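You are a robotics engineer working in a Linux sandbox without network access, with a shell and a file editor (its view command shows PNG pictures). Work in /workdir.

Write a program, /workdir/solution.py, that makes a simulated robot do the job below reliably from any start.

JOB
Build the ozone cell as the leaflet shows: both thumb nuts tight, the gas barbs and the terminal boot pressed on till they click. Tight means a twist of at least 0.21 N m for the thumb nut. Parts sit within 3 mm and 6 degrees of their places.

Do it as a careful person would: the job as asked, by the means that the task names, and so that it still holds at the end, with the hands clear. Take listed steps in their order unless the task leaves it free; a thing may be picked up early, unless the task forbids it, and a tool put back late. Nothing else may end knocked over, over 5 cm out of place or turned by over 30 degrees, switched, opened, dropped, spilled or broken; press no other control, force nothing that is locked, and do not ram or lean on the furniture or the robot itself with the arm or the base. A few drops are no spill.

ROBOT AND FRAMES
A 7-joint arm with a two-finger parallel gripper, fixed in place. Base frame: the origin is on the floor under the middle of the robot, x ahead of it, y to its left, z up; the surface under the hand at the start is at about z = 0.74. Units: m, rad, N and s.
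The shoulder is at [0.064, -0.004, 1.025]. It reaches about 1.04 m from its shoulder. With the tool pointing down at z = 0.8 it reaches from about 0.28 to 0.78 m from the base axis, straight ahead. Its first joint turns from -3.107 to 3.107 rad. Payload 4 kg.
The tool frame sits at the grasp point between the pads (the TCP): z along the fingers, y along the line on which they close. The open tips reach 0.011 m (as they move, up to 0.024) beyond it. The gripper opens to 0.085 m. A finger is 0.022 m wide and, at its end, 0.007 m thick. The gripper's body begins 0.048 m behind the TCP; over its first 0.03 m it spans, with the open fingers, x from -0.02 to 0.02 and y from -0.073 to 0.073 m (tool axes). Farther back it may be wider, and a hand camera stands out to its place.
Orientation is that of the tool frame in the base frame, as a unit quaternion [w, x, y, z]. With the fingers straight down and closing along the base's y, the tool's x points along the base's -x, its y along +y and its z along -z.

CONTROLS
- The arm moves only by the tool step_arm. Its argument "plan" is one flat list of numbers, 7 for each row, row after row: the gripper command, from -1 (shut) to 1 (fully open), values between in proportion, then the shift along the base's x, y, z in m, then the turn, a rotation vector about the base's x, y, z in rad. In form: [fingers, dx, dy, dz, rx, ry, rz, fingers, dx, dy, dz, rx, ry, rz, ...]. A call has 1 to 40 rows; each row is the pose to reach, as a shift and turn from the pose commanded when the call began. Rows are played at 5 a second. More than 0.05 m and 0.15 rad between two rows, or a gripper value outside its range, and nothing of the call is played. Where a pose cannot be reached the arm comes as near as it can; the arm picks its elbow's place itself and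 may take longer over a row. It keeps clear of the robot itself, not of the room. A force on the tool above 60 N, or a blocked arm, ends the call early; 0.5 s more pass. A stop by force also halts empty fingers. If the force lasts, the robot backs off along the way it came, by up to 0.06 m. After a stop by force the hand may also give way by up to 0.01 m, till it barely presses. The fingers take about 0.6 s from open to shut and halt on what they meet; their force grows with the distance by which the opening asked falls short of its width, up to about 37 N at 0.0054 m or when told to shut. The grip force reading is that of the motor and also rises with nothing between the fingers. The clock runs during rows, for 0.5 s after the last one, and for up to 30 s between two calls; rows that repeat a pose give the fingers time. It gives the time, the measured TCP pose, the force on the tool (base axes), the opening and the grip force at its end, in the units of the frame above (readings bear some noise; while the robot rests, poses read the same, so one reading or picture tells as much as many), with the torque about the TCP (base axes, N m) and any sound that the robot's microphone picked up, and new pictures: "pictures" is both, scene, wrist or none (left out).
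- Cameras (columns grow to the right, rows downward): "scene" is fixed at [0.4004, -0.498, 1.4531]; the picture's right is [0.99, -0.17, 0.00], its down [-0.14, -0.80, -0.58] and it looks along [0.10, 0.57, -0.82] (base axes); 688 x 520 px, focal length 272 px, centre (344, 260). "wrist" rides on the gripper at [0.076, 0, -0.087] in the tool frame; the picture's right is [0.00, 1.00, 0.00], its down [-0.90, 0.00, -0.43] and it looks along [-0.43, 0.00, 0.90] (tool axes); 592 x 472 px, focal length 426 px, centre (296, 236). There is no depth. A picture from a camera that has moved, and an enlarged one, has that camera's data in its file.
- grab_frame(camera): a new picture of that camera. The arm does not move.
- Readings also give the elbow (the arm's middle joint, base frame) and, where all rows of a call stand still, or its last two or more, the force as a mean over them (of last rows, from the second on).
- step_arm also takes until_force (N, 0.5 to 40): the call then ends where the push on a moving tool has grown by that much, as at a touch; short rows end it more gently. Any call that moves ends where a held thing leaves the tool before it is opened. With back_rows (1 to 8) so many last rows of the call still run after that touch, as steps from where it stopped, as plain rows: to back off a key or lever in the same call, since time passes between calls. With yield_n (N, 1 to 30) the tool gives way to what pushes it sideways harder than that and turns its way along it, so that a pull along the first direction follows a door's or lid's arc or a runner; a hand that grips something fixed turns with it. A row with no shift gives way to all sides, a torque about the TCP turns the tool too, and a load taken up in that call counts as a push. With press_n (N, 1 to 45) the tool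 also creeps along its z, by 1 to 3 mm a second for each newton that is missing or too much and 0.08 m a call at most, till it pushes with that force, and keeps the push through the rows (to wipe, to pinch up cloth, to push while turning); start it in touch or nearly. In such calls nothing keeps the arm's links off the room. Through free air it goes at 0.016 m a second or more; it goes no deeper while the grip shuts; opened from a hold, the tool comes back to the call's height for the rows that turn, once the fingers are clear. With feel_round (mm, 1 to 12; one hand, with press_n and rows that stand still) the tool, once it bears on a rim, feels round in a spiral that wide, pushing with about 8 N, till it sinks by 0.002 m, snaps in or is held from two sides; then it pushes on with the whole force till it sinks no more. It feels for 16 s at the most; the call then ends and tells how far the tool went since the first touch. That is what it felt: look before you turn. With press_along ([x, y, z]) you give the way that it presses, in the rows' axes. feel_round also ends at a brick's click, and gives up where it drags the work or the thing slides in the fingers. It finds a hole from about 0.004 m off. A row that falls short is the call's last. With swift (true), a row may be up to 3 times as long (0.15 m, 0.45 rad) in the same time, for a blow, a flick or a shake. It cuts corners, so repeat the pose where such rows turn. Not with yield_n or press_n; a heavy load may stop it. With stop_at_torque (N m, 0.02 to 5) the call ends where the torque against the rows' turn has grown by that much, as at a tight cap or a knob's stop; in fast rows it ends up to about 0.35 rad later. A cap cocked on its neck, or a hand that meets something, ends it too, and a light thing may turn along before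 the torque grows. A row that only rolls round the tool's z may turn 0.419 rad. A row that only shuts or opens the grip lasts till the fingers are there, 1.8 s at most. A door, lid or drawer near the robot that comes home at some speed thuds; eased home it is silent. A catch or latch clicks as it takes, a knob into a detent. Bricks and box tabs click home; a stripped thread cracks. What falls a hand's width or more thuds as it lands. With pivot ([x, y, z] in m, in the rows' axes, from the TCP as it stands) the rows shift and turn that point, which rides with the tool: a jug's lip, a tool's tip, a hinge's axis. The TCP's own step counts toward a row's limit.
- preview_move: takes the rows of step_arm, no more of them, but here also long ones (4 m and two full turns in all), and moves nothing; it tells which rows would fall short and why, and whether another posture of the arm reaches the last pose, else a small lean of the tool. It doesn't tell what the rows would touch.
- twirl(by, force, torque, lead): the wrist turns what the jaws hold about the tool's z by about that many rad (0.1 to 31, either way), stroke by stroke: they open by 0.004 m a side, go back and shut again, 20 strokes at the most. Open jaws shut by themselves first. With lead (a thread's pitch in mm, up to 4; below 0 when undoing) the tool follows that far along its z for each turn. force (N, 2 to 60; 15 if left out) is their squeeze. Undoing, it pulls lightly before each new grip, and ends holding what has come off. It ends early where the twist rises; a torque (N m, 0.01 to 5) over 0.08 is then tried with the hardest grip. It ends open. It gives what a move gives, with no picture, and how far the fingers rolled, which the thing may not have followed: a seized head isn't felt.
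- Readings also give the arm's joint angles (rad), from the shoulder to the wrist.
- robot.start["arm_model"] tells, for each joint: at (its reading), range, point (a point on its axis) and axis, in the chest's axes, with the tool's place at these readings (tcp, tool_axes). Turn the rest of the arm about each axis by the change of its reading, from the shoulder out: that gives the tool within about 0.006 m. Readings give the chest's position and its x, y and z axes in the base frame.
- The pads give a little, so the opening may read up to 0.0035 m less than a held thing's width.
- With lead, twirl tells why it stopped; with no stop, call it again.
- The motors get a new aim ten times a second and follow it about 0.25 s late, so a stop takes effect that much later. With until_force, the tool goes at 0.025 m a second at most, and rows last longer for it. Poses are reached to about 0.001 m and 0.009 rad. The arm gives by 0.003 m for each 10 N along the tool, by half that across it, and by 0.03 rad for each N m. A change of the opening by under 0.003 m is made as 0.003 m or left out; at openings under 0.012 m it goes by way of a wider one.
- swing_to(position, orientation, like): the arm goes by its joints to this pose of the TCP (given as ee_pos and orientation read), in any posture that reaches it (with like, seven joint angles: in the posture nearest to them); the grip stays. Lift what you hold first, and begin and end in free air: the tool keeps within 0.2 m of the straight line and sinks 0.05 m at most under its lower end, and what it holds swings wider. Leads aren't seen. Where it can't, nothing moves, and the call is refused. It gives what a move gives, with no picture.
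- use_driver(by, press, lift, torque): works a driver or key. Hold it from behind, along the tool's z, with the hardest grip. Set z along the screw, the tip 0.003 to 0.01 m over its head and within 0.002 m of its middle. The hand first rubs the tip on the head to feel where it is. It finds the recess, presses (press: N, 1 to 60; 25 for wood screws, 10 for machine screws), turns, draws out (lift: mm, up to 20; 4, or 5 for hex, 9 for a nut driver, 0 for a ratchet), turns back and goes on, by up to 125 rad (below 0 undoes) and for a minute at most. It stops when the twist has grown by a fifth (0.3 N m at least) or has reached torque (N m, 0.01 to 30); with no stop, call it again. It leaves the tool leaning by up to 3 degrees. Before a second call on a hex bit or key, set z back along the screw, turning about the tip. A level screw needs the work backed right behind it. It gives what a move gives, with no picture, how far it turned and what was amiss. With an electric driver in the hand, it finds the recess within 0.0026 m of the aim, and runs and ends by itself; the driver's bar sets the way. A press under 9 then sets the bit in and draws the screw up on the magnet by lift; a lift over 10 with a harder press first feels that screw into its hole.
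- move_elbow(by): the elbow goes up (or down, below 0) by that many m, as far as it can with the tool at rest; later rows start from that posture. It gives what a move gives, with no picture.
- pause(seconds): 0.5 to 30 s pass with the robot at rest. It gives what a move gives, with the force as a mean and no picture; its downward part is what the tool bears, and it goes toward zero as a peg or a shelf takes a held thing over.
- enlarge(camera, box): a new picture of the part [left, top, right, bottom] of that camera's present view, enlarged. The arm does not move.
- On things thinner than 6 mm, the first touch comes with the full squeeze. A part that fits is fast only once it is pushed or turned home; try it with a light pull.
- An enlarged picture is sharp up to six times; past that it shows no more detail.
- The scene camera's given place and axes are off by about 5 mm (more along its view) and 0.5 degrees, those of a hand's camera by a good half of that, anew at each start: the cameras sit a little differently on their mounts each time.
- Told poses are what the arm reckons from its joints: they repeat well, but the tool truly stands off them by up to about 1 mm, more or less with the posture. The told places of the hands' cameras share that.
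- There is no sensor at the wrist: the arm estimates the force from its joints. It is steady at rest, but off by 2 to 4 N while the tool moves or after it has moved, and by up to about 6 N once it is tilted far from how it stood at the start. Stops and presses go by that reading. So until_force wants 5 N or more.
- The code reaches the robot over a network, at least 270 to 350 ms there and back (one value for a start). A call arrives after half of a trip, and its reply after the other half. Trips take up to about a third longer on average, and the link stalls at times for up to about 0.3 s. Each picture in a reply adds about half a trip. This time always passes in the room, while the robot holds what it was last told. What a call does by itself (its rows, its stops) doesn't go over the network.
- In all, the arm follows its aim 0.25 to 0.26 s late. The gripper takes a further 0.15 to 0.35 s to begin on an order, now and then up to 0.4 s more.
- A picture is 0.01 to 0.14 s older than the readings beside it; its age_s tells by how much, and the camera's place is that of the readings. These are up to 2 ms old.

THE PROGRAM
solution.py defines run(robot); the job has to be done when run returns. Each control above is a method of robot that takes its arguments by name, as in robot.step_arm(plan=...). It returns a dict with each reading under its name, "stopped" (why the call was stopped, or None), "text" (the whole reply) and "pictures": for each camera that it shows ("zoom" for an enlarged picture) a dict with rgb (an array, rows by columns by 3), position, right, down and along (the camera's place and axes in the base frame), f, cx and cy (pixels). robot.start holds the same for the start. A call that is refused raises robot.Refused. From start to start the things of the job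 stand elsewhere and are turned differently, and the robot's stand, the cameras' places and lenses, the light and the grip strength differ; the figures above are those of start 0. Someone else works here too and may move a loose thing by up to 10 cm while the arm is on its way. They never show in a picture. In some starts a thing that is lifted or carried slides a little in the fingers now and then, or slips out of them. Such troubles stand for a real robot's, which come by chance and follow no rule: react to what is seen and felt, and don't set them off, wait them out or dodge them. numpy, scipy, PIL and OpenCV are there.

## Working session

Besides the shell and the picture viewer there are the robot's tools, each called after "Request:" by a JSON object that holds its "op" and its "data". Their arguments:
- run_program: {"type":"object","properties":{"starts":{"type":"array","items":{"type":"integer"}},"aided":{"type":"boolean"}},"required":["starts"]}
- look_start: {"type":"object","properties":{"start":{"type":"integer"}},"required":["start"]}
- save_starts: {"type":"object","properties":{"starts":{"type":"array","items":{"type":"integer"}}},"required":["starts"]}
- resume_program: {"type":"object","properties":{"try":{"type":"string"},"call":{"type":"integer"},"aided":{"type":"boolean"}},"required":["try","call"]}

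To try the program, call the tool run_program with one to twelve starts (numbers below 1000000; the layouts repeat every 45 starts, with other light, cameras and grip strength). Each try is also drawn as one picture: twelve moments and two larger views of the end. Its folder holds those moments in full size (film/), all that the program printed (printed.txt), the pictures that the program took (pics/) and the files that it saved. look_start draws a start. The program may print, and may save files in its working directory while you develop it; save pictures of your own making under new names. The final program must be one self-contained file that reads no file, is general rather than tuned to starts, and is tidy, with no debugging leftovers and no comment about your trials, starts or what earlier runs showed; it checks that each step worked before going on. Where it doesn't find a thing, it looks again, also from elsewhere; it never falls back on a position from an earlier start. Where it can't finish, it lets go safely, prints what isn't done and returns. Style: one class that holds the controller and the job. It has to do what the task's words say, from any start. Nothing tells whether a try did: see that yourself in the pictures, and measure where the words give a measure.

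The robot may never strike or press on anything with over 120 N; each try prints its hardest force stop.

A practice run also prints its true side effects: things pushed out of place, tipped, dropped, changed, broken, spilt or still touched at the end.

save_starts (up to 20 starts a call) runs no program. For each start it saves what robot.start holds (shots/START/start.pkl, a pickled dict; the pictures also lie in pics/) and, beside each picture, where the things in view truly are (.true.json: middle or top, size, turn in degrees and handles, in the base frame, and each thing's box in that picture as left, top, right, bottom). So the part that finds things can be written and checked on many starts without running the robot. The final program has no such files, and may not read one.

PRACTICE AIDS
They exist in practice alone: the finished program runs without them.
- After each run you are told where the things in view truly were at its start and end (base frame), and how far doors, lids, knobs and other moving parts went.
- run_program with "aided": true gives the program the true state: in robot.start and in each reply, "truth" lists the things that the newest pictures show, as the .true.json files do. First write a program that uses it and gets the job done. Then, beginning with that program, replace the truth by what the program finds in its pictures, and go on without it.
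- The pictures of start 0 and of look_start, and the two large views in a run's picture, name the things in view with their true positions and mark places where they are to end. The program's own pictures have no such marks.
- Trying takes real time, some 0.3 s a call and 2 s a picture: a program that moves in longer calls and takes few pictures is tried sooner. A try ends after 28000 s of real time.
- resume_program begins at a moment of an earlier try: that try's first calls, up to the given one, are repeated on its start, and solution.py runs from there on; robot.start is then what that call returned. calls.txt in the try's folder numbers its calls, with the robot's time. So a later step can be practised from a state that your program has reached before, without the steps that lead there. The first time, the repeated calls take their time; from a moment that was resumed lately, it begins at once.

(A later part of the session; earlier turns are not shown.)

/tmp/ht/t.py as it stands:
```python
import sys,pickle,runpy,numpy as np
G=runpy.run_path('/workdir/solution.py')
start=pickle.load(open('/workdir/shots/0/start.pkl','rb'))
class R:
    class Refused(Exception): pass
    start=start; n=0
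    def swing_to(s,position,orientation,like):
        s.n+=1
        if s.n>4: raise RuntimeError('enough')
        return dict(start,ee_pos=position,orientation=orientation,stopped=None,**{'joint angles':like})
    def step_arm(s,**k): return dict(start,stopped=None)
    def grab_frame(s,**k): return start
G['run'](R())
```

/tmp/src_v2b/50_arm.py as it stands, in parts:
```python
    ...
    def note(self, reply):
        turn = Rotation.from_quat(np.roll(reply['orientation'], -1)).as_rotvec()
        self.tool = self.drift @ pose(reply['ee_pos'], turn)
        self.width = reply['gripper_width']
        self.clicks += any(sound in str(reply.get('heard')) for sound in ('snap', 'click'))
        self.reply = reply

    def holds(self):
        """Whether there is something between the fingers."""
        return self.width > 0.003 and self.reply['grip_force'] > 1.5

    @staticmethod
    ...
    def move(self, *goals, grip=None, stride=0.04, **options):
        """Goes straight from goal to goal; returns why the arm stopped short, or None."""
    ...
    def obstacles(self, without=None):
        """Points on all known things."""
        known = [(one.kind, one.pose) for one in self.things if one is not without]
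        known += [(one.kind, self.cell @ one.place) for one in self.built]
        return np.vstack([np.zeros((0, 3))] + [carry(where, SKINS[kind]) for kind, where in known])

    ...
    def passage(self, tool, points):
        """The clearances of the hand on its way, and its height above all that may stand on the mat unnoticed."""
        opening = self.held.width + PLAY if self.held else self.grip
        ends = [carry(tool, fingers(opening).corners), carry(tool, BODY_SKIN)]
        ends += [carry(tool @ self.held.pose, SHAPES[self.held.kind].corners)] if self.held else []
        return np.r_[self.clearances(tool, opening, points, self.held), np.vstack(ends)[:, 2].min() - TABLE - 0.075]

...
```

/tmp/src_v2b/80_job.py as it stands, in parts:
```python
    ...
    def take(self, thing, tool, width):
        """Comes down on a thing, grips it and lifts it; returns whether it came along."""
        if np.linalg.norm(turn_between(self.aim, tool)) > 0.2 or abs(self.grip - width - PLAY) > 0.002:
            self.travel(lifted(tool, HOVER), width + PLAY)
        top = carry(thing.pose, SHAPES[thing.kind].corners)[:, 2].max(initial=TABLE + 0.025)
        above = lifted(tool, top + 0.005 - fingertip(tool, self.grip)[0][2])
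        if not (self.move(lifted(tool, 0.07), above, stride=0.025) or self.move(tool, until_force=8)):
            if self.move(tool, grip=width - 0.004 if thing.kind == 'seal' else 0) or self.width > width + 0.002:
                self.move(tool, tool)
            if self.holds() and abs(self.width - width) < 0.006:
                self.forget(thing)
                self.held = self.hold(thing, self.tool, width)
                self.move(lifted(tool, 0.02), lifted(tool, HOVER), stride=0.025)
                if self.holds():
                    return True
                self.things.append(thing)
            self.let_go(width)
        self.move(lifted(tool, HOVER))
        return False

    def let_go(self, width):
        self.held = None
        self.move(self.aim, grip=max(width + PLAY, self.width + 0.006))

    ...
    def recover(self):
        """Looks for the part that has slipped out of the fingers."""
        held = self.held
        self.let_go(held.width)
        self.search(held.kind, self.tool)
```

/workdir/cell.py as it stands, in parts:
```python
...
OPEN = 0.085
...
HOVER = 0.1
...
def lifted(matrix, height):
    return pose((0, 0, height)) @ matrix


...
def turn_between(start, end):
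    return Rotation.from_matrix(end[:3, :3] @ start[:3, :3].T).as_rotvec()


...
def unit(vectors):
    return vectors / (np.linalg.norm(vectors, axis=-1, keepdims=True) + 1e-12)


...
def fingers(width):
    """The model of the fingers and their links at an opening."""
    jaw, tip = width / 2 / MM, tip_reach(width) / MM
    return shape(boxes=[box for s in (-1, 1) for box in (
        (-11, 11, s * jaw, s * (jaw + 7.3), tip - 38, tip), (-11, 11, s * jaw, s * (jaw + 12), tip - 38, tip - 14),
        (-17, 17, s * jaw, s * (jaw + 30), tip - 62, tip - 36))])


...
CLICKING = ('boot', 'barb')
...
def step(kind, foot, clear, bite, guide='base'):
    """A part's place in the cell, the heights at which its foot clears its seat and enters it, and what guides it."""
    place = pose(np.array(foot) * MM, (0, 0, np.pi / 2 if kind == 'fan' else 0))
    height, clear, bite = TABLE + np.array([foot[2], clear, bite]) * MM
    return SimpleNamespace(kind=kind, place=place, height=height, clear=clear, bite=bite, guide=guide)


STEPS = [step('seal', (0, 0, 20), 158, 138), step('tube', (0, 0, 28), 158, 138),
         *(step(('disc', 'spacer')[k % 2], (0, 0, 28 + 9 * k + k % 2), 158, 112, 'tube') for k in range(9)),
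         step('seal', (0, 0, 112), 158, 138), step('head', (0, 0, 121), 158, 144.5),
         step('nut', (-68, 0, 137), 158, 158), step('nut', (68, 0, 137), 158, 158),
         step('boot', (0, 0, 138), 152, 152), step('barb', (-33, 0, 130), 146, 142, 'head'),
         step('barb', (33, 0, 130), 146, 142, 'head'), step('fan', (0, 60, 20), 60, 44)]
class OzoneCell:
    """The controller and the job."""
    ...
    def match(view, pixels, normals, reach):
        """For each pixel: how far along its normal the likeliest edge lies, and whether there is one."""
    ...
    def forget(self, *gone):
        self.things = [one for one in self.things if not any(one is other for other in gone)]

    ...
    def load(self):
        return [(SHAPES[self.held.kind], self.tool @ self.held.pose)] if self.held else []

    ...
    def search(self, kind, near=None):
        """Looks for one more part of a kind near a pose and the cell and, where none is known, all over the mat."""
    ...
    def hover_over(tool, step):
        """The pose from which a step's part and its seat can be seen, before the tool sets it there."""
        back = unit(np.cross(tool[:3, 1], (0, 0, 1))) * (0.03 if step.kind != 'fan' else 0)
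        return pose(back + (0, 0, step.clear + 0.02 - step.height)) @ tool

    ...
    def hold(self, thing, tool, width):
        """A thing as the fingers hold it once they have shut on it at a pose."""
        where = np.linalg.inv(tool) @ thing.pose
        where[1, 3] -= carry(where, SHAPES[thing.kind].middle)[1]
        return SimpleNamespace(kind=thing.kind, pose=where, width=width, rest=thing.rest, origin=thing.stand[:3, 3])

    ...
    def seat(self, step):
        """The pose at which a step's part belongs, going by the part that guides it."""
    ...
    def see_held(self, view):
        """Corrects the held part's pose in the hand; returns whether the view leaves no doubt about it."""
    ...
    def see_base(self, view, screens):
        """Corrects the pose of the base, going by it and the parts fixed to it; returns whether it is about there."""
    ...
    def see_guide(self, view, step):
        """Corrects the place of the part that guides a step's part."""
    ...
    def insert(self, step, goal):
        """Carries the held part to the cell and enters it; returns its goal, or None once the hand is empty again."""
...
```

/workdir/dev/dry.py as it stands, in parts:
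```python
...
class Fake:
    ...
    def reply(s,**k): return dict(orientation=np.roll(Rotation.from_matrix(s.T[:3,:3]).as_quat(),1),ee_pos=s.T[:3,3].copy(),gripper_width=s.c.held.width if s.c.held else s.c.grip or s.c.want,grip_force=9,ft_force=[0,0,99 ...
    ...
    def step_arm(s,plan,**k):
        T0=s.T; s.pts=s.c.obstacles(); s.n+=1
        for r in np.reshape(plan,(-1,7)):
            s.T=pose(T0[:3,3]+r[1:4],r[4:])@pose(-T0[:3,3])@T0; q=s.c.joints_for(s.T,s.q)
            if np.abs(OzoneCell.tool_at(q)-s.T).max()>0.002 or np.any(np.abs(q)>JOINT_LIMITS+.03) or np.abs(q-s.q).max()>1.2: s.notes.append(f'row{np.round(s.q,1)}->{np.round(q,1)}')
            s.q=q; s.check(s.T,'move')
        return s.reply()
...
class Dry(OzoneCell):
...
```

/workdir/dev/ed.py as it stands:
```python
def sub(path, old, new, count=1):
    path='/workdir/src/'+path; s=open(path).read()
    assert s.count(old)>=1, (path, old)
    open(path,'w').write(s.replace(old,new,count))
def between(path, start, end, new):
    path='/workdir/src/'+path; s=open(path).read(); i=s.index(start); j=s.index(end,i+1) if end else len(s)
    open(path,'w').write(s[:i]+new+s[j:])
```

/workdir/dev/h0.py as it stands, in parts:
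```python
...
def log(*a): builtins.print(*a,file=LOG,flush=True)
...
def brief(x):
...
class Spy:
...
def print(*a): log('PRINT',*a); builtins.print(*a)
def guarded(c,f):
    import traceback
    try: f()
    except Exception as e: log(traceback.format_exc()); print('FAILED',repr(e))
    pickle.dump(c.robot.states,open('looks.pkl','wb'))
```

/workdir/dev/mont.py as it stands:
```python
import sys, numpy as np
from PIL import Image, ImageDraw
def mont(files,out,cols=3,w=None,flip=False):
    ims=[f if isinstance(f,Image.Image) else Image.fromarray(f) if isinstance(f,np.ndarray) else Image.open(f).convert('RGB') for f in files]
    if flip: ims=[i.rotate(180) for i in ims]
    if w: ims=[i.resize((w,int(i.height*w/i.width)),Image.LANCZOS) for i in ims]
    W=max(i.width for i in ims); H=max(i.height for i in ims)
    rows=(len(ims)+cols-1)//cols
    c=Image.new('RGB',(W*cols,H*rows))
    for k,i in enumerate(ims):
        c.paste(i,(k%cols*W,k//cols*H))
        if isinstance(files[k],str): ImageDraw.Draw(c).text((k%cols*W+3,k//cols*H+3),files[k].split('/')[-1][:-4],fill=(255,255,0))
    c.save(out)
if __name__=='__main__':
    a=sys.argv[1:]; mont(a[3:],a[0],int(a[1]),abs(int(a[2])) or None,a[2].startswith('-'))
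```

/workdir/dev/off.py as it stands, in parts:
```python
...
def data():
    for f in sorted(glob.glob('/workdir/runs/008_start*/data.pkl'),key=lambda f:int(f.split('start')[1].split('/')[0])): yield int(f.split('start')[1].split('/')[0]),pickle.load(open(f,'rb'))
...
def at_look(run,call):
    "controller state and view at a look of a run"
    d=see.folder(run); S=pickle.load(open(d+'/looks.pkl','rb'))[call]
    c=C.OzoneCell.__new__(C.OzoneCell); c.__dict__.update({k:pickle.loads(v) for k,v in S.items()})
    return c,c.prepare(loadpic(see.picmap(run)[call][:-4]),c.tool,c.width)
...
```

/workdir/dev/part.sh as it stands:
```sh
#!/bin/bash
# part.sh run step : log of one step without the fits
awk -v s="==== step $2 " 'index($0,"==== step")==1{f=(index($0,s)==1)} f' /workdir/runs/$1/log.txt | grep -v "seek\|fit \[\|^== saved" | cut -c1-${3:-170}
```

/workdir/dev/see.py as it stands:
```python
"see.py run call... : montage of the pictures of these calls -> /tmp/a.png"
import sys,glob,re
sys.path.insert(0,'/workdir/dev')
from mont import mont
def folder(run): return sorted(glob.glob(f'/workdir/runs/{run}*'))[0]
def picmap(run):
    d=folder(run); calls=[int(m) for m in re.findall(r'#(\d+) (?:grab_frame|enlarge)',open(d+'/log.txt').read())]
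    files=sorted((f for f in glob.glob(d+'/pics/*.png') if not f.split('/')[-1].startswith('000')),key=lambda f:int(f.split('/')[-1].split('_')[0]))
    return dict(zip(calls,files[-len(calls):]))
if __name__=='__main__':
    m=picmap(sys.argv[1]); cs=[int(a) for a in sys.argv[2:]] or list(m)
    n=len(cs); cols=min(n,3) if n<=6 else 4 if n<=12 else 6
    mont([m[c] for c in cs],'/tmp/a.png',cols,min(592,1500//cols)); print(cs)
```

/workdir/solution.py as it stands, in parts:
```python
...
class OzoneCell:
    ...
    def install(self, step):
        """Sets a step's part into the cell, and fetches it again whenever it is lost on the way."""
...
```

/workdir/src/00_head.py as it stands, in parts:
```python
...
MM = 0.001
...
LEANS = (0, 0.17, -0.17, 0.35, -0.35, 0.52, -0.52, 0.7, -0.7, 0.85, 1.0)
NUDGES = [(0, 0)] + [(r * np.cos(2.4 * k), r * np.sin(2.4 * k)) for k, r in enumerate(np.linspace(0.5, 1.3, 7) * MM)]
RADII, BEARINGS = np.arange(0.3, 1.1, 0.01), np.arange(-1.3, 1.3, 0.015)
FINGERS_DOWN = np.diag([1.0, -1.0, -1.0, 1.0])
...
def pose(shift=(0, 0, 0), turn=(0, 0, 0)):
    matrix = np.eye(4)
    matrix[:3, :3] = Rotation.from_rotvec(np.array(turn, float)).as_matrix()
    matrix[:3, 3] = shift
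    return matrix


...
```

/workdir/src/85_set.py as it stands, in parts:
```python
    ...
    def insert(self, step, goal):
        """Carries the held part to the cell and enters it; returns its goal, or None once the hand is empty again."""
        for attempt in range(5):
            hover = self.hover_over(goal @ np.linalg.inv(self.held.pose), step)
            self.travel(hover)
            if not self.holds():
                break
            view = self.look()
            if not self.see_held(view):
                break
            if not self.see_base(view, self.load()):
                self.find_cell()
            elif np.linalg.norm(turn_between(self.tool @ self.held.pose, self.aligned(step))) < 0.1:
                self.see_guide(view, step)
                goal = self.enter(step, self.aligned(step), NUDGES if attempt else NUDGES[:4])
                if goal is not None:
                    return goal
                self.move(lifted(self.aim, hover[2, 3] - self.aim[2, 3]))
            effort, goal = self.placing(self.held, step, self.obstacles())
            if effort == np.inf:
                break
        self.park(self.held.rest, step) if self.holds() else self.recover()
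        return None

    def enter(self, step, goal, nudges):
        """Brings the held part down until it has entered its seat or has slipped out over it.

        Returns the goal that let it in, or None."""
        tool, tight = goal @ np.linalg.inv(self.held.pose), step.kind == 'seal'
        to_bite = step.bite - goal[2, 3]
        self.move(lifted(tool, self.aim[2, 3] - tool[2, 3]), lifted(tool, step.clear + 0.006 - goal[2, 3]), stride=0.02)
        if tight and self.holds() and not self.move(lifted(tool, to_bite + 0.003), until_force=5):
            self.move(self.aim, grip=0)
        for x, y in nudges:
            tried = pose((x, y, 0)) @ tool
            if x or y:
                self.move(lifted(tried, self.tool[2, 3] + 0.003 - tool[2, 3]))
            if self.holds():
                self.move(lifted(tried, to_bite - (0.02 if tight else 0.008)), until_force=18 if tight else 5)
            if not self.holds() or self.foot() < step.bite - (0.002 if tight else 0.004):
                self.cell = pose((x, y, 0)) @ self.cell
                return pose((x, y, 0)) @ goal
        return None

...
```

```bash
cd /workdir; cat > dev/t_seat.py <<'E'
"new goal minus the goal that let the part in, (along, lateral) mm, in terms of the tool position"
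import sys,time; sys.path.insert(0,'/workdir/dev')
from off import *
for run in sys.argv[1:]:
    call=None
    for l in open(see.folder(run)+'/log.txt'):
        if m:=re.search(r'#(\d+) grab_frame',l): call=int(m[1])
        if m:=re.match(r'enter \((barb|boot) T\[(.*?)\].*-> (?:T\[(.*?)\]|None)',l):
            c,v=at_look(run,call); st=STEPS[len(c.built)-1]
            for b,s in zip(c.built[1:],STEPS):
                if b.kind in('nut','boot'): b.place[:2,3]=s.place[:2,3]
                if b.kind=='head': b.meant[:2,3]=0
            c.see_held(v); c.see_base(v,c.load()); a=c.seat(st)[:3,3]*1000; c.see_guide(v,st); g=c.seat(st)[:3,3]*1000
            old=np.array(m[2].split(),float); ok=np.array((m[3] or m[2]).split(),float)
            lat=c.tool[:3,1]; al=unit(np.cross(lat,(0,0,1))); R=np.array([al,lat,(0,0,1)])
            print(run[2:],m[1],call,'in  ' if m[3] else 'FAIL','old',(R@(old-ok)).round(1),'base',(R@(a-ok)).round(1),'new',(R@(g-ok)).round(1))
E
(OMP_NUM_THREADS=1 python3 dev/t_seat.py 026_start12 026_start5 026_start9 026_start4 025_start8 025_start15 > /tmp/o1 &  OMP_NUM_THREADS=1 python3 dev/t_seat.py 026_start10 026_start6 026_start7 025_start0 025_start3 > /tmp/o2; wait); cat /tmp/o1 /tmp/o2 | grep barb
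```

```text
6_start12 barb 435 FAIL old [0. 0. 0.] base [-4.9  3.6  0.3] new [-5.   3.7  0.3]
6_start12 barb 456 in   old [-0.8 -0.6  0. ] base [-1.9 -0.5 -0.8] new [-2.  -0.5 -0.8]
6_start12 barb 492 in   old [0. 0. 0.] base [ 0.3 -0.   0.4] new [ 0.1 -0.1  0.4]
6_start5 barb 417 FAIL old [0. 0. 0.] base [ 0.5 -0.3  0.1] new [ 0.  -0.3  0.1]
6_start5 barb 428 in   old [0. 0. 0.] base [ 0.  -0.1  0. ] new [-0. -0.  0.]
6_start5 barb 453 in   old [0. 0. 0.] base [0.4 0.2 0.4] new [ 0.3 -0.   0.4]
6_start9 barb 417 in   old [0. 0. 0.] base [ 0.2 -0.5 -0.2] new [-0.1 -0.  -0.2]
6_start9 barb 444 in   old [0. 0. 0.] base [ 0.2 -0.2  0.3] new [0.1 0.  0.3]
6_start4 barb 404 in   old [0.4 0.3 0. ] base [0.5 0.4 0.1] new [0.4 0.2 0.1]
6_start4 barb 433 in   old [0. 0. 0.] base [-0.1 -0.6 -0.3] new [-0.1 -0.3 -0.3]
5_start8 barb 489 in   old [0. 0. 0.] base [-0.1 -0.1 -0. ] new [ 0. -0. -0.]
5_start8 barb 597 in   old [0. 0. 0.] base [-0.6  0.4 -0.3] new [-0.5  0.2 -0.3]
5_start15 barb 423 in   old [-0.4  0.5  0. ] base [-0.3  0.4  0.1] new [-0.4  0.5  0.1]
5_start15 barb 453 in   old [0. 0. 0.] base [-0.2  0.3  0. ] new [-0.  0.  0.]
6_start10 barb 410 in   old [0. 0. 0.] base [ 0.2 -0.3  0. ] new [-0. -0.  0.]
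6_start10 barb 434 in   old [0. 0. 0.] base [-0.1  0.2  0.2] new [-0.1  0.1  0.2]
6_start6 barb 404 in   old [0. 0. 0.] base [ 0.1 -0.6  0. ] new [0. 0. 0.]
6_start6 barb 430 in   old [0. 0. 0.] base [ 0.  0. -0.] new [ 0.  -0.2 -0. ]
6_start7 barb 432 in   old [0. 0. 0.] base [ 0.3 -0.4 -0. ] new [-0.  0. -0.]
6_start7 barb 458 in   old [0. 0. 0.] base [-0.2 -0.2  0.1] new [-0.1 -0.1  0.1]
5_start0 barb 503 in   old [0. 0. 0.] base [-0.7 -0.3  0.1] new [-0.5  0.   0.1]
5_start0 barb 534 in   old [0. 0. 0.] base [-0.8 -0.2 -0.2] new [-0.7 -0.2 -0.2]
5_start3 barb 470 in   old [0. 0. 0.] base [ 0.5  0.2 -0. ] new [-0.1 -0.1 -0. ]
5_start3 barb 497 in   old [0. 0. 0.] base [-0.2  0.  -0. ] new [-0.   0.2 -0. ]
```

```bash
cd /workdir; python3 -c "
import json,glob
f=sorted(glob.glob('shots/0/pics/*.true.json'))[0]; d=json.load(open(f)); print(f); print(json.dumps(d)[:700])
import pickle; D=pickle.load(open('runs/008_start1/data.pkl','rb')); print(D['truth'][1])"; dev/part.sh 026_start12 8 | cut -c1-200 | sed -n 12,32p
```

```text
shots/0/pics/000_scene.true.json
{"time_s": 0.0, "things": [{"name": "cell base", "centre": [0.624, -0.1, 0.819], "size": [0.18, 0.13, 0.158], "yaw": -90.0, "tilt": 0, "foot_top_z": [0.74, 0.898], "box": [366, 231, 424, 310]}, {"name": "tube seal", "centre": [0.398, 0.15, 0.744], "size": [0.034, 0.034, 0.008], "yaw": 107.0, "tilt": 0, "foot_top_z": [0.74, 0.748], "box": [307, 226, 317, 234]}, {"name": "tube seal", "centre": [0.336, 0.389, 0.744], "size": [0.034, 0.034, 0.008], "yaw": -118.0, "tilt": 0, "foot_top_z": [0.74, 0.748], "box": [286, 185, 295, 192]}, {"name": "ceramic tube", "centre": [0.685, -0.246, 0.782], "size": [0.024, 0.024, 0.084], "yaw": 139.0, "tilt": 0, "foot_top_z": [0.74, 0.824], "box": [424, 304, 441,
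{'name': 'tube seal', 'centre': [0.303, -0.129, 0.744], 'size': [0.034, 0.034, 0.008], 'yaw': -39.0, 'tilt': 0, 'foot_top_z': [0.74, 0.748]}
   #191 step_arm 5r  t 361.7 [446.4 520.6 862.5] F [ 1. -1. -3.] w 0.0544 41.9   
take (disc/u[448. 521.]s1.90 T[447.6 520.6 761.8] 0.056) -> True 0.0s
   #192 swing_to   t 364.2 [561.3 269.4 913.6] F [ 1. -3.  1.] w 0.0205 2.5 the held thing left the tool; the commanded pose is now the measured one {'heard': 'thud'} (ar
   #193 swing_to   t 366.3 [540.2  67.8 939.4] F [ 2.  1. -1.] w 0.0 35.3   
   #194 step_arm 1r  t 368.1 [540.   67.8 939.3] F [ 2.  1. -1.] w 0.0637 0.0   
   #195 step_arm 1r  t 369.6 [540.   67.8 939.3] F [ 2.  1. -1.] w 0.0853 0.1   
   #196 swing_to   t 371.8 [ 508.   63. 1088.] F [ 0. -0. -1.] w 0.0853 0.1   
   #197 grab_frame
observe  -> (nut/u[431. -68.]s1.73 spacer/u[463. 123.]s1.64 barb/l[496. -78.]s1.52 barb/l[590. -97.]s1.44) 0.4s
scan (view disc) -> (disc/u[570. 280.]s1.31) 1.0s
search (disc T[541.2  67.7 939.4]) -> None 1.4s
recover () -> None 1.4s
insert (disc T[567.   82.8 821.8]) -> None 1.5s
plan (disc/u[573. 311.]s1.60 disc) -> plan(0.86 rest=None lean=0) 0.3s
   #198 step_arm 1r  t 375.4 [ 508.3   63.1 1087.8] F [ 0. -0. -1.] w 0.0644 0.0   
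   #199 swing_to   t 379.4 [571.5 309.8 861.5] F [ 1. -2.  1.] w 0.0644 0.0   
   #200 grab_frame
observe  -> (seal/u[432. 237.]s1.78) 0.2s
confirm (disc/u[573. 311.]s1.60) -> disc/u[570. 313.]s1.38 0.5s
plan (disc/u[570. 313.]s1.38 disc) -> plan(0.30 rest=None lean=1) 0.1s
   #201 step_arm 4r  t 382.1 [569.8 313.4 786.7] F [ 0. -1.  2.] w 0.0644 0.0   
```

```bash
cd /workdir; for s in 4 5 6 7 9 10 12 2; do for k in 0 11; do dev/part.sh 026_start$s $k | awk '/see_base/{f=1} /^enter/{f=0} f' | grep -o "w 0.0[0-9]* [0-9.]*" | tr '\n' ' '; echo; done; done | head -8; cat > /tmp/e.py <<'E'
import sys; sys.path.insert(0,'/workdir/dev')
from ed import *
sub('00_head.py',"""NUDGES = [(0, 0)] + [(r * np.cos(2.4 * k), r * np.sin(2.4 * k)) for k, r in enumerate(np.linspace(0.5, 1.3, 7) * MM)]
""","""# Offsets at which a seat is felt for: along the camera's view, which judges that way worst, and across it.
NUDGES = sorted((np.array([1.1 * i + 0.55 * j, 0.95 * j]) * MM for i, j in product(range(-4, 5), range(-2, 3))),
                key=lambda nudge: np.hypot(nudge[0], 1.6 * nudge[1]))
""")
sub('85_set.py',"NUDGES if attempt else NUDGES[:4]","NUDGES[:13 if attempt else 7]")
sub('85_set.py',"""        for x, y in nudges:
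            tried = pose((x, y, 0)) @ tool
            if x or y:
""","""        for along, across in nudges:
            nudge = pose(along * np.cross(tool[:3, 1], (0, 0, 1)) + across * tool[:3, 1])
            tried = nudge @ tool
            if along or across:
""")
sub('85_set.py',"""                self.cell = pose((x, y, 0)) @ self.cell
                return pose((x, y, 0)) @ goal
""","""                self.cell = nudge @ self.cell
                return nudge @ goal
""")
E
python3 /tmp/e.py
```

```text
w 0.0312 6.1 w 0.0328 10.6 w 0.0331 38.3 w 0.0331 38.0 w 0.0279 0.1 w 0.0279 0.1 w 0.0279 0.1 w 0.0279 0.0 w 0.0279 0.0 w 0.02 0.2 w 0.0204 0.2 w 0.0204 0.4 w 0.0204 0.3 w 0.0204 0.5 w 0.0204 0.5 w 0.0204 1.4 w 0.0208 2.4 w 0.0204 0.2 w 0.0204 0.1 w 0.0283 0.0 w 0.0283 0.1 
w 0.032 5.8 w 0.0341 14.8 w 0.0341 38.1 w 0.0341 38.5 w 0.0276 0.1 w 0.0276 0.1 w 0.0276 0.1 w 0.0276 0.0 w 0.0196 0.1 w 0.02 0.2 w 0.02 0.8 w 0.02 0.1 w 0.02 0.1 w 0.02 1.2 w 0.0204 1.7 w 0.0204 2.4 w 0.0196 0.2 w 0.0196 0.2 w 0.0276 0.1 w 0.0276 0.2 
w 0.0317 6.6 w 0.0339 20.5 w 0.0339 43.7 w 0.0339 43.2 w 0.0275 0.0 w 0.0275 0.1 w 0.0275 0.0 w 0.0275 0.1 w 0.0275 0.0 w 0.0275 0.0 w 0.0195 0.2 w 0.0195 0.1 w 0.0195 0.4 w 0.02 0.3 w 0.02 0.3 w 0.02 1.4 w 0.0203 2.5 w 0.02 0.8 w 0.02 1.7 w 0.02 2.0 w 0.02 1.5 w 0.02 2.0 w 0.02 2.0 w 0.02 1.8 w 0.02 1.7 w 0.02 1.8 w 0.0203 2.2 w 0.02 1.5 w 0.02 1.9 w 0.02 2.2 w 0.02 1.9 w 0.02 1.9 w 0.02 1.2 w 0.02 1.7 w 0.02 0.7 w 0.02 1.6 w 0.02 2.1 w 0.02 2.0 w 0.02 1.5 w 0.02 0.9 w 0.02 1.4 w 0.02 2.1 w 0.02 1.6 w 0.0203 2.7 w 0.0208 3.3 w 0.0195 0.1 w 0.0195 0.0 w 0.0275 0.1 w 0.0275 0.1 
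w 0.0312 5.5 w 0.0336 22.2 w 0.0336 43.6 w 0.0336 43.4 w 0.0285 0.1 w 0.0285 0.0 w 0.0285 0.0 w 0.0285 0.1 w 0.0203 0.0 w 0.0203 0.4 w 0.0203 0.1 w 0.0203 0.1 w 0.0203 0.6 w 0.0208 1.0 w 0.0208 2.3 w 0.0179 15.7 w 0.0195 3.5 w 0.0184 0.1 w 0.0184 0.0 w 0.0285 0.1 w 0.0285 0.0 
w 0.0316 5.7 w 0.0336 11.6 w 0.034 34.3 w 0.034 34.6 w 0.028 0.1 w 0.028 0.1 w 0.028 0.0 w 0.028 0.1 w 0.028 0.0 w 0.028 0.1 w 0.0196 0.0 w 0.0196 0.0 w 0.0196 0.1 w 0.02 0.1 w 0.02 0.6 w 0.02 0.4 w 0.02 0.6 w 0.02 0.9 w 0.02 1.1 w 0.02 0.2 w 0.02 1.2 w 0.02 0.4 w 0.02 0.2 w 0.02 0.3 w 0.02 0.8 w 0.02 0.9 w 0.02 0.9 w 0.0204 1.2 w 0.02 0.1 w 0.02 0.5 w 0.02 1.1 w 0.02 0.5 w 0.02 0.3 w 0.02 0.1 w 0.02 0.9 w 0.02 0.1 w 0.0204 0.8 w 0.0204 1.7 w 0.02 0.1 w 0.02 0.2 w 0.028 0.0 w 0.028 0.1 
w 0.0316 5.4 w 0.0336 10.6 w 0.034 34.5 w 0.034 34.7 w 0.0276 0.1 w 0.0276 0.1 w 0.0276 0.1 w 0.0276 0.1 w 0.0196 0.1 w 0.0196 0.2 w 0.02 0.1 w 0.02 0.5 w 0.02 1.2 w 0.0204 1.7 w 0.0208 2.7 w 0.02 0.2 w 0.0196 0.1 w 0.0276 0.0 w 0.0276 0.0 
w 0.0316 4.6 w 0.0328 7.3 w 0.0328 35.6 w 0.0328 36.5 w 0.028 0.1 w 0.028 0.0 w 0.028 0.0 w 0.028 0.0 w 0.028 0.1 w 0.028 0.0 w 0.02 0.1 w 0.02 0.0 w 0.02 0.1 w 0.02 0.0 w 0.02 0.0 w 0.02 0.0 w 0.02 0.1 w 0.0204 0.4 w 0.0204 1.3 w 0.0204 1.5 w 0.02 1.1 w 0.02 0.4 w 0.02 0.9 w 0.0204 0.7 w 0.02 0.7 w 0.02 0.4 w 0.0204 0.6 w 0.0204 0.5 w 0.0204 1.0 w 0.02 0.1 w 0.02 0.9 w 0.02 0.4 w 0.02 0.6 w 0.0204 0.7 w 0.0204 0.7 w 0.02 0.1 w 0.02 0.4 w 0.0204 0.9 w 0.0204 0.2 w 0.02 0.8 w 0.02 0.3 w 0.02 1.1 w 0.02 0.3 w 0.0204 0.6 w 0.02 0.9 w 0.02 0.1 w 0.028 0.1 w 0.028 0.0 
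w 0.0324 5.9 w 0.034 13.9 w 0.034 36.1 w 0.034 35.6 w 0.0276 0.1 w 0.0276 0.1 w 0.0276 0.1 w 0.0276 0.0 w 0.0196 0.2 w 0.0196 0.1 w 0.0196 0.8 w 0.0196 0.1 w 0.02 0.5 w 0.02 1.2 w 0.0204 1.8 w 0.0204 3.0 w 0.0208 4.1 w 0.0196 0.0 w 0.0196 0.1 w 0.0276 0.1 w 0.0276 0.1 
```

```bash
cd /workdir; cat > /tmp/e.py <<'E'
import sys; sys.path.insert(0,'/workdir/dev')
from ed import *
sub('50_arm.py',"""        \"\"\"Whether there is something between the fingers.\"\"\"
        return self.width > 0.003 and self.reply['grip_force'] > 1.5
""","""        \"\"\"Whether the fingers bear on the part that they should hold.\"\"\"
        return abs(self.width - self.held.width) < 0.006 and self.reply['grip_force'] > 1.5
""")
sub('80_job.py',"""            if self.holds() and abs(self.width - width) < 0.006:
                self.forget(thing)
                self.held = self.hold(thing, self.tool, width)
                self.move(lifted(tool, 0.02), lifted(tool, HOVER), stride=0.025)
                if self.holds():
                    return True
                self.things.append(thing)
            self.let_go(width)
""","""            self.held = self.hold(thing, self.tool, width)
            if self.holds():
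                self.move(lifted(tool, 0.02), lifted(tool, HOVER), stride=0.025)
            if self.holds():
                self.forget(thing)
                return True
            self.let_go(width)
""")
E
python3 /tmp/e.py; cat > dev/t2.py <<'E'
# ---- dev: lets parts fall on the way, to practise the recovery
DROP={'tube':1.0,'fan':1.0,'nut':0.7,'head':0.6,'boot':0.6,'barb':0.6,'seal':0.4,'disc':0.3,'spacer':0.3}
NAMES={'tube':'ceramic tube','fan':'cell fan','nut':'thumb nut','head':'cell head','boot':'terminal boot','barb':'gas barb','seal':'tube seal','disc':'cooling disc','spacer':'cell spacer'}
def with_drops(c,chance=DROP):
    rng=np.random.default_rng(int(abs(c.tool[0,3])*1e6)); done=set(); ins=c.insert
    def insert(step,goal):
        if id(step) not in done and rng.random()<chance[step.kind]:
            hover=c.hover_over(goal@np.linalg.inv(c.held.pose),step); pts=c.obstacles(); f=rng.uniform(0.25,1.0); a=c.aim
            d=(hover[:3,3]-a[:3,3])*f
            if step.kind in CLICKING: d[2]=0.078*f
            for up in np.arange(0,0.2,0.02):
                s=lifted(a,up); e=pose(d)@s; tilt=pose(turn=(0,rng.uniform(-.2,.2),0))
                rows=c.rows(s,e,0.04); rows[-1]=rows[-1]@tilt@pose(turn=-0.4*turn_between(np.eye(4),tilt))
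                if min(c.passage(r,pts)[:2].min() for r in rows)>0.012: break
            if up: c.move(s)
            rows+=[rows[-1]]; plan=[]; g=2*c.grip/OPEN-1; wide=2*(c.held.width+0.008)/OPEN-1
            for k,r in enumerate(rows): plan+=[wide if k>=len(rows)-4 else g,*(r[:3,3]-c.aim[:3,3]),*turn_between(c.aim,r)]
            c.note(c.robot.step_arm(plan=[float(x) for x in plan])); c.aim=c.tool
            c.move(c.aim,c.aim)
            log('DROP',step.kind,'f',round(f,2),'at',brief(c.tool@c.held.pose),'cell',brief(c.cell)); done.add(id(step)); c.watch=step.kind
            c.recover(); return None
        done.add(id(step))
        return ins(step,goal)
    c.insert=insert; lk=c.look; c.watch=None; seen=set()
    def look():
        v=lk()
        for t in c.robot.last.get('truth',[]) if c.watch else ():
            key=(t['name'],*np.round(t['centre'],2),t['tilt']//10)
            if t['name']==NAMES[c.watch] and key not in seen: seen.add(key); log('TRUTH',t['name'],t['centre'],'tilt',t['tilt'],t['foot_top_z'])
        return v
    c.look=look

def run(robot):
    c=OzoneCell(Spy(robot)); with_drops(c); guarded(c,c.work)
E
./build.sh dev/h0.py dev/t2.py; cat dev/dry.py | head -70
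```

```text
"dry.py seeds... : kinematic dry run. seed<100: stored layout; else a re-scattered one"
import sys,time,copy; sys.path.insert(0,'/workdir/dev')
from off import *
class Refused(Exception): pass
class Fake:
    Refused=Refused
    def __init__(s): s.q=np.array([0.8,0.28,0,1.45,0,1.4,2.27]); s.T=OzoneCell.tool_at(s.q); s.notes=[]; s.n=0
    def reply(s,**k): return dict(orientation=np.roll(Rotation.from_matrix(s.T[:3,:3]).as_quat(),1),ee_pos=s.T[:3,3].copy(),gripper_width=s.c.held.width if s.c.held else s.c.grip or s.c.want,grip_force=9,ft_force=[0,0,99],**{'joint angles':s.q.copy()},**{'stopped':None,**k})
    def check(s,T,what):
        c=s.c
        if not c.travelling: return
        p=c.passage(T,s.pts)
        if min(p[:2])<0.004 or p[2]<-0.002: s.notes.append(f'{what}{np.round(p*1000)}')
    def step_arm(s,plan,**k):
        T0=s.T; s.pts=s.c.obstacles(); s.n+=1
        for r in np.reshape(plan,(-1,7)):
            s.T=pose(T0[:3,3]+r[1:4],r[4:])@pose(-T0[:3,3])@T0; q=s.c.joints_for(s.T,s.q)
            if np.abs(OzoneCell.tool_at(q)-s.T).max()>0.002 or np.any(np.abs(q)>JOINT_LIMITS+.03) or np.abs(q-s.q).max()>1.2: s.notes.append(f'row{np.round(s.q,1)}->{np.round(q,1)}')
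            s.q=q; s.check(s.T,'move')
        return s.reply()
    def swing_to(s,position,orientation,like):
        s.pts=s.c.obstacles(); s.n+=1
        for q in np.linspace(s.q,like,30): s.check(OzoneCell.tool_at(q),'swing')
        s.q=np.array(like); s.T=pose(position,Rotation.from_quat(np.roll(orientation,-1)).as_rotvec()); return s.reply()
    def twirl(s,**k): return s.reply(stopped='torque')
class Dry(OzoneCell):
    def __init__(c,L):
        c.__dict__.update(copy.deepcopy(L)); c.robot=Fake(); c.robot.c=c; c.drift=c.mount=np.eye(4); c.held=None; c.grip=OPEN; c.clicks=0; c.want=0; c.travelling=False
        c.note(c.robot.reply()); c.aim=c.tool; c.log=[]
    def look(c): return SimpleNamespace(screens=[])
    def confirm(c,t): return t
    def see_held(c,v): return True
    def see_base(c,v): return True
    def see_guide(c,v,s): pass
    def observe(c,v): return []
    def search(c,kind,near=None): raise RuntimeError('cannot get '+kind+str([t.stand[:2,3] for t in c.known(kind)]))
    def rise(c,step,goal,tool):
        c.fit=lambda views,model,where,*a,**k: (where,1-where[2,3]/10); OzoneCell.rise(c,step,goal,tool); c.first=getattr(c,"first",0)+1
        return step.bite-0.02-step.height if step.kind=="seal" and c.first%2 else 0
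    def secure(c,*a): c.first=0; return OzoneCell.secure(c,*a)
    def tamp(c,step,tool,rise,short,force): c.log.append(f"T{np.degrees(np.arccos(-tool[2,2].clip(-1,1))):.0f}"+(f"+{short*1000:.0f}" if short else "")); OzoneCell.tamp(c,step,tool,rise,short,force); return None if short else 0
    def holds(c): return True
    def travel(c,*a,**k):
        c.travelling=True; OzoneCell.travel(c,*a,**k); c.travelling=False
    def plan(c,thing,step,may_park=True):
        r=OzoneCell.plan(c,thing,step,may_park)
        if may_park: c.last=r
        return r
    def take(c,thing,tool,width):
        plan=c.last; c.want=width; c.log.append(f"{plan.rest[0].upper() if plan.rest else ''}{np.degrees(np.arccos(-plan.tool[2,2].clip(-1,1))):.0f}"+(f'e{plan.effort:.0f}' if plan.effort>8 else '')); return OzoneCell.take(c,thing,tool,width)
def scatter(L,seed):
    rng=np.random.default_rng(seed); c=Dry(L[list(L)[seed%len(L)]]); old=[t for t in c.things if t.score>1.2]; c.things=[]
    c.cell=pose(c.cell[:3,3])@spin(rng.uniform(0,7))
    for t in sorted(old,key=lambda t:-SHAPES[t.kind].radius):
        rest='lying' if seed>=1000 and t.kind in('tube','fan') else 'upright' if seed>=1000 and t.kind=='boot' else t.rest
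        for _ in range(2000):
            p=t.stand[:3,3]+np.r_[rng.normal(size=2)*0.09,0]; n=c.thing(t.kind,rest,pose(p,(0,0,rng.uniform(0,7)))); P=carry(n.pose,SHAPES[t.kind].corners)
            if 0.3<polar(p)[0]<0.86 and p[0]>0.3 and c.clutter[cells(np.vstack([P,P+(.03,0,0)]))].max()==0 and c.distance(SHAPES[t.kind],n.pose,c.obstacles()).min()>(0.008 if t.kind=='barb' else 0.012): break
        n.score=1.8; c.things.append(n)
    return {k:getattr(c,k) for k in L[list(L)[0]]}
if __name__=='__main__':
  L=pickle.load(open('/workdir/dev/layouts.pkl','rb'))
  for seed in map(int,sys.argv[1:]):
    c=Dry(L[seed] if seed<100 else scatter(L,seed)); t=time.time(); out=[]
    for k,s in enumerate(STEPS):
        c.log=[]; c.robot.notes=[]
        try: c.install(s)
        except RuntimeError as e:
            c.log.append(f'FAIL({e})'); c.held=None; c.forget(*c.known(s.kind)[:1]); c.built.append(SimpleNamespace(kind=s.kind,place=s.place,meant=s.place))
        out.append(s.kind[:2]+'/'.join(c.log[:4]+c.log[4:][-1:])+(f' !{len(c.robot.notes)}{c.robot.notes[0]}' if c.robot.notes else ''))
```

```bash
cd /workdir; sed -i 's/def see_base(c,v): return True/def see_base(c,v,s): return True/' dev/dry.py; OMP_NUM_THREADS=1 python3 dev/dry.py 4 | cut -c1-300; cat > /tmp/ht/t2.py <<'E'
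import sys,runpy,pickle; sys.path.insert(0,'/workdir/dev')
G=runpy.run_path('/workdir/solution.py')
import dry
L=pickle.load(open('/workdir/dev/layouts.pkl','rb'))
c=dry.Dry(L[4]); c.robot.last={'truth':[{'name':'ceramic tube','centre':[1,2,3],'tilt':90,'foot_top_z':[1,2]}]}
G['with_drops'](c)
for s in dry.STEPS[:2]:
    try: c.install(s)
    except RuntimeError as e: print(e)
c.look()
E
cd /tmp/ht; python3 t2.py; grep -E "DROP|TRUTH" log.txt; python3 t.py | tail -1
```

```text
4 15s 355 se0/T49 tu49 di0 sp0 di0 sp0 di0 sp0 di0 sp0 di0 se0/T0 he0 nu10 nu0 bo30/T0 ba10/T0 ba10/T0 fa10
cannot get tube[]
DROP tube f 0.3 at T[ 801.3 -221.8  864.2] cell T[ 620.1 -101.7  739.9]
TRUTH ceramic tube [1, 2, 3] tilt 90 [1, 2]
The hand could not withdraw, as enough.
```

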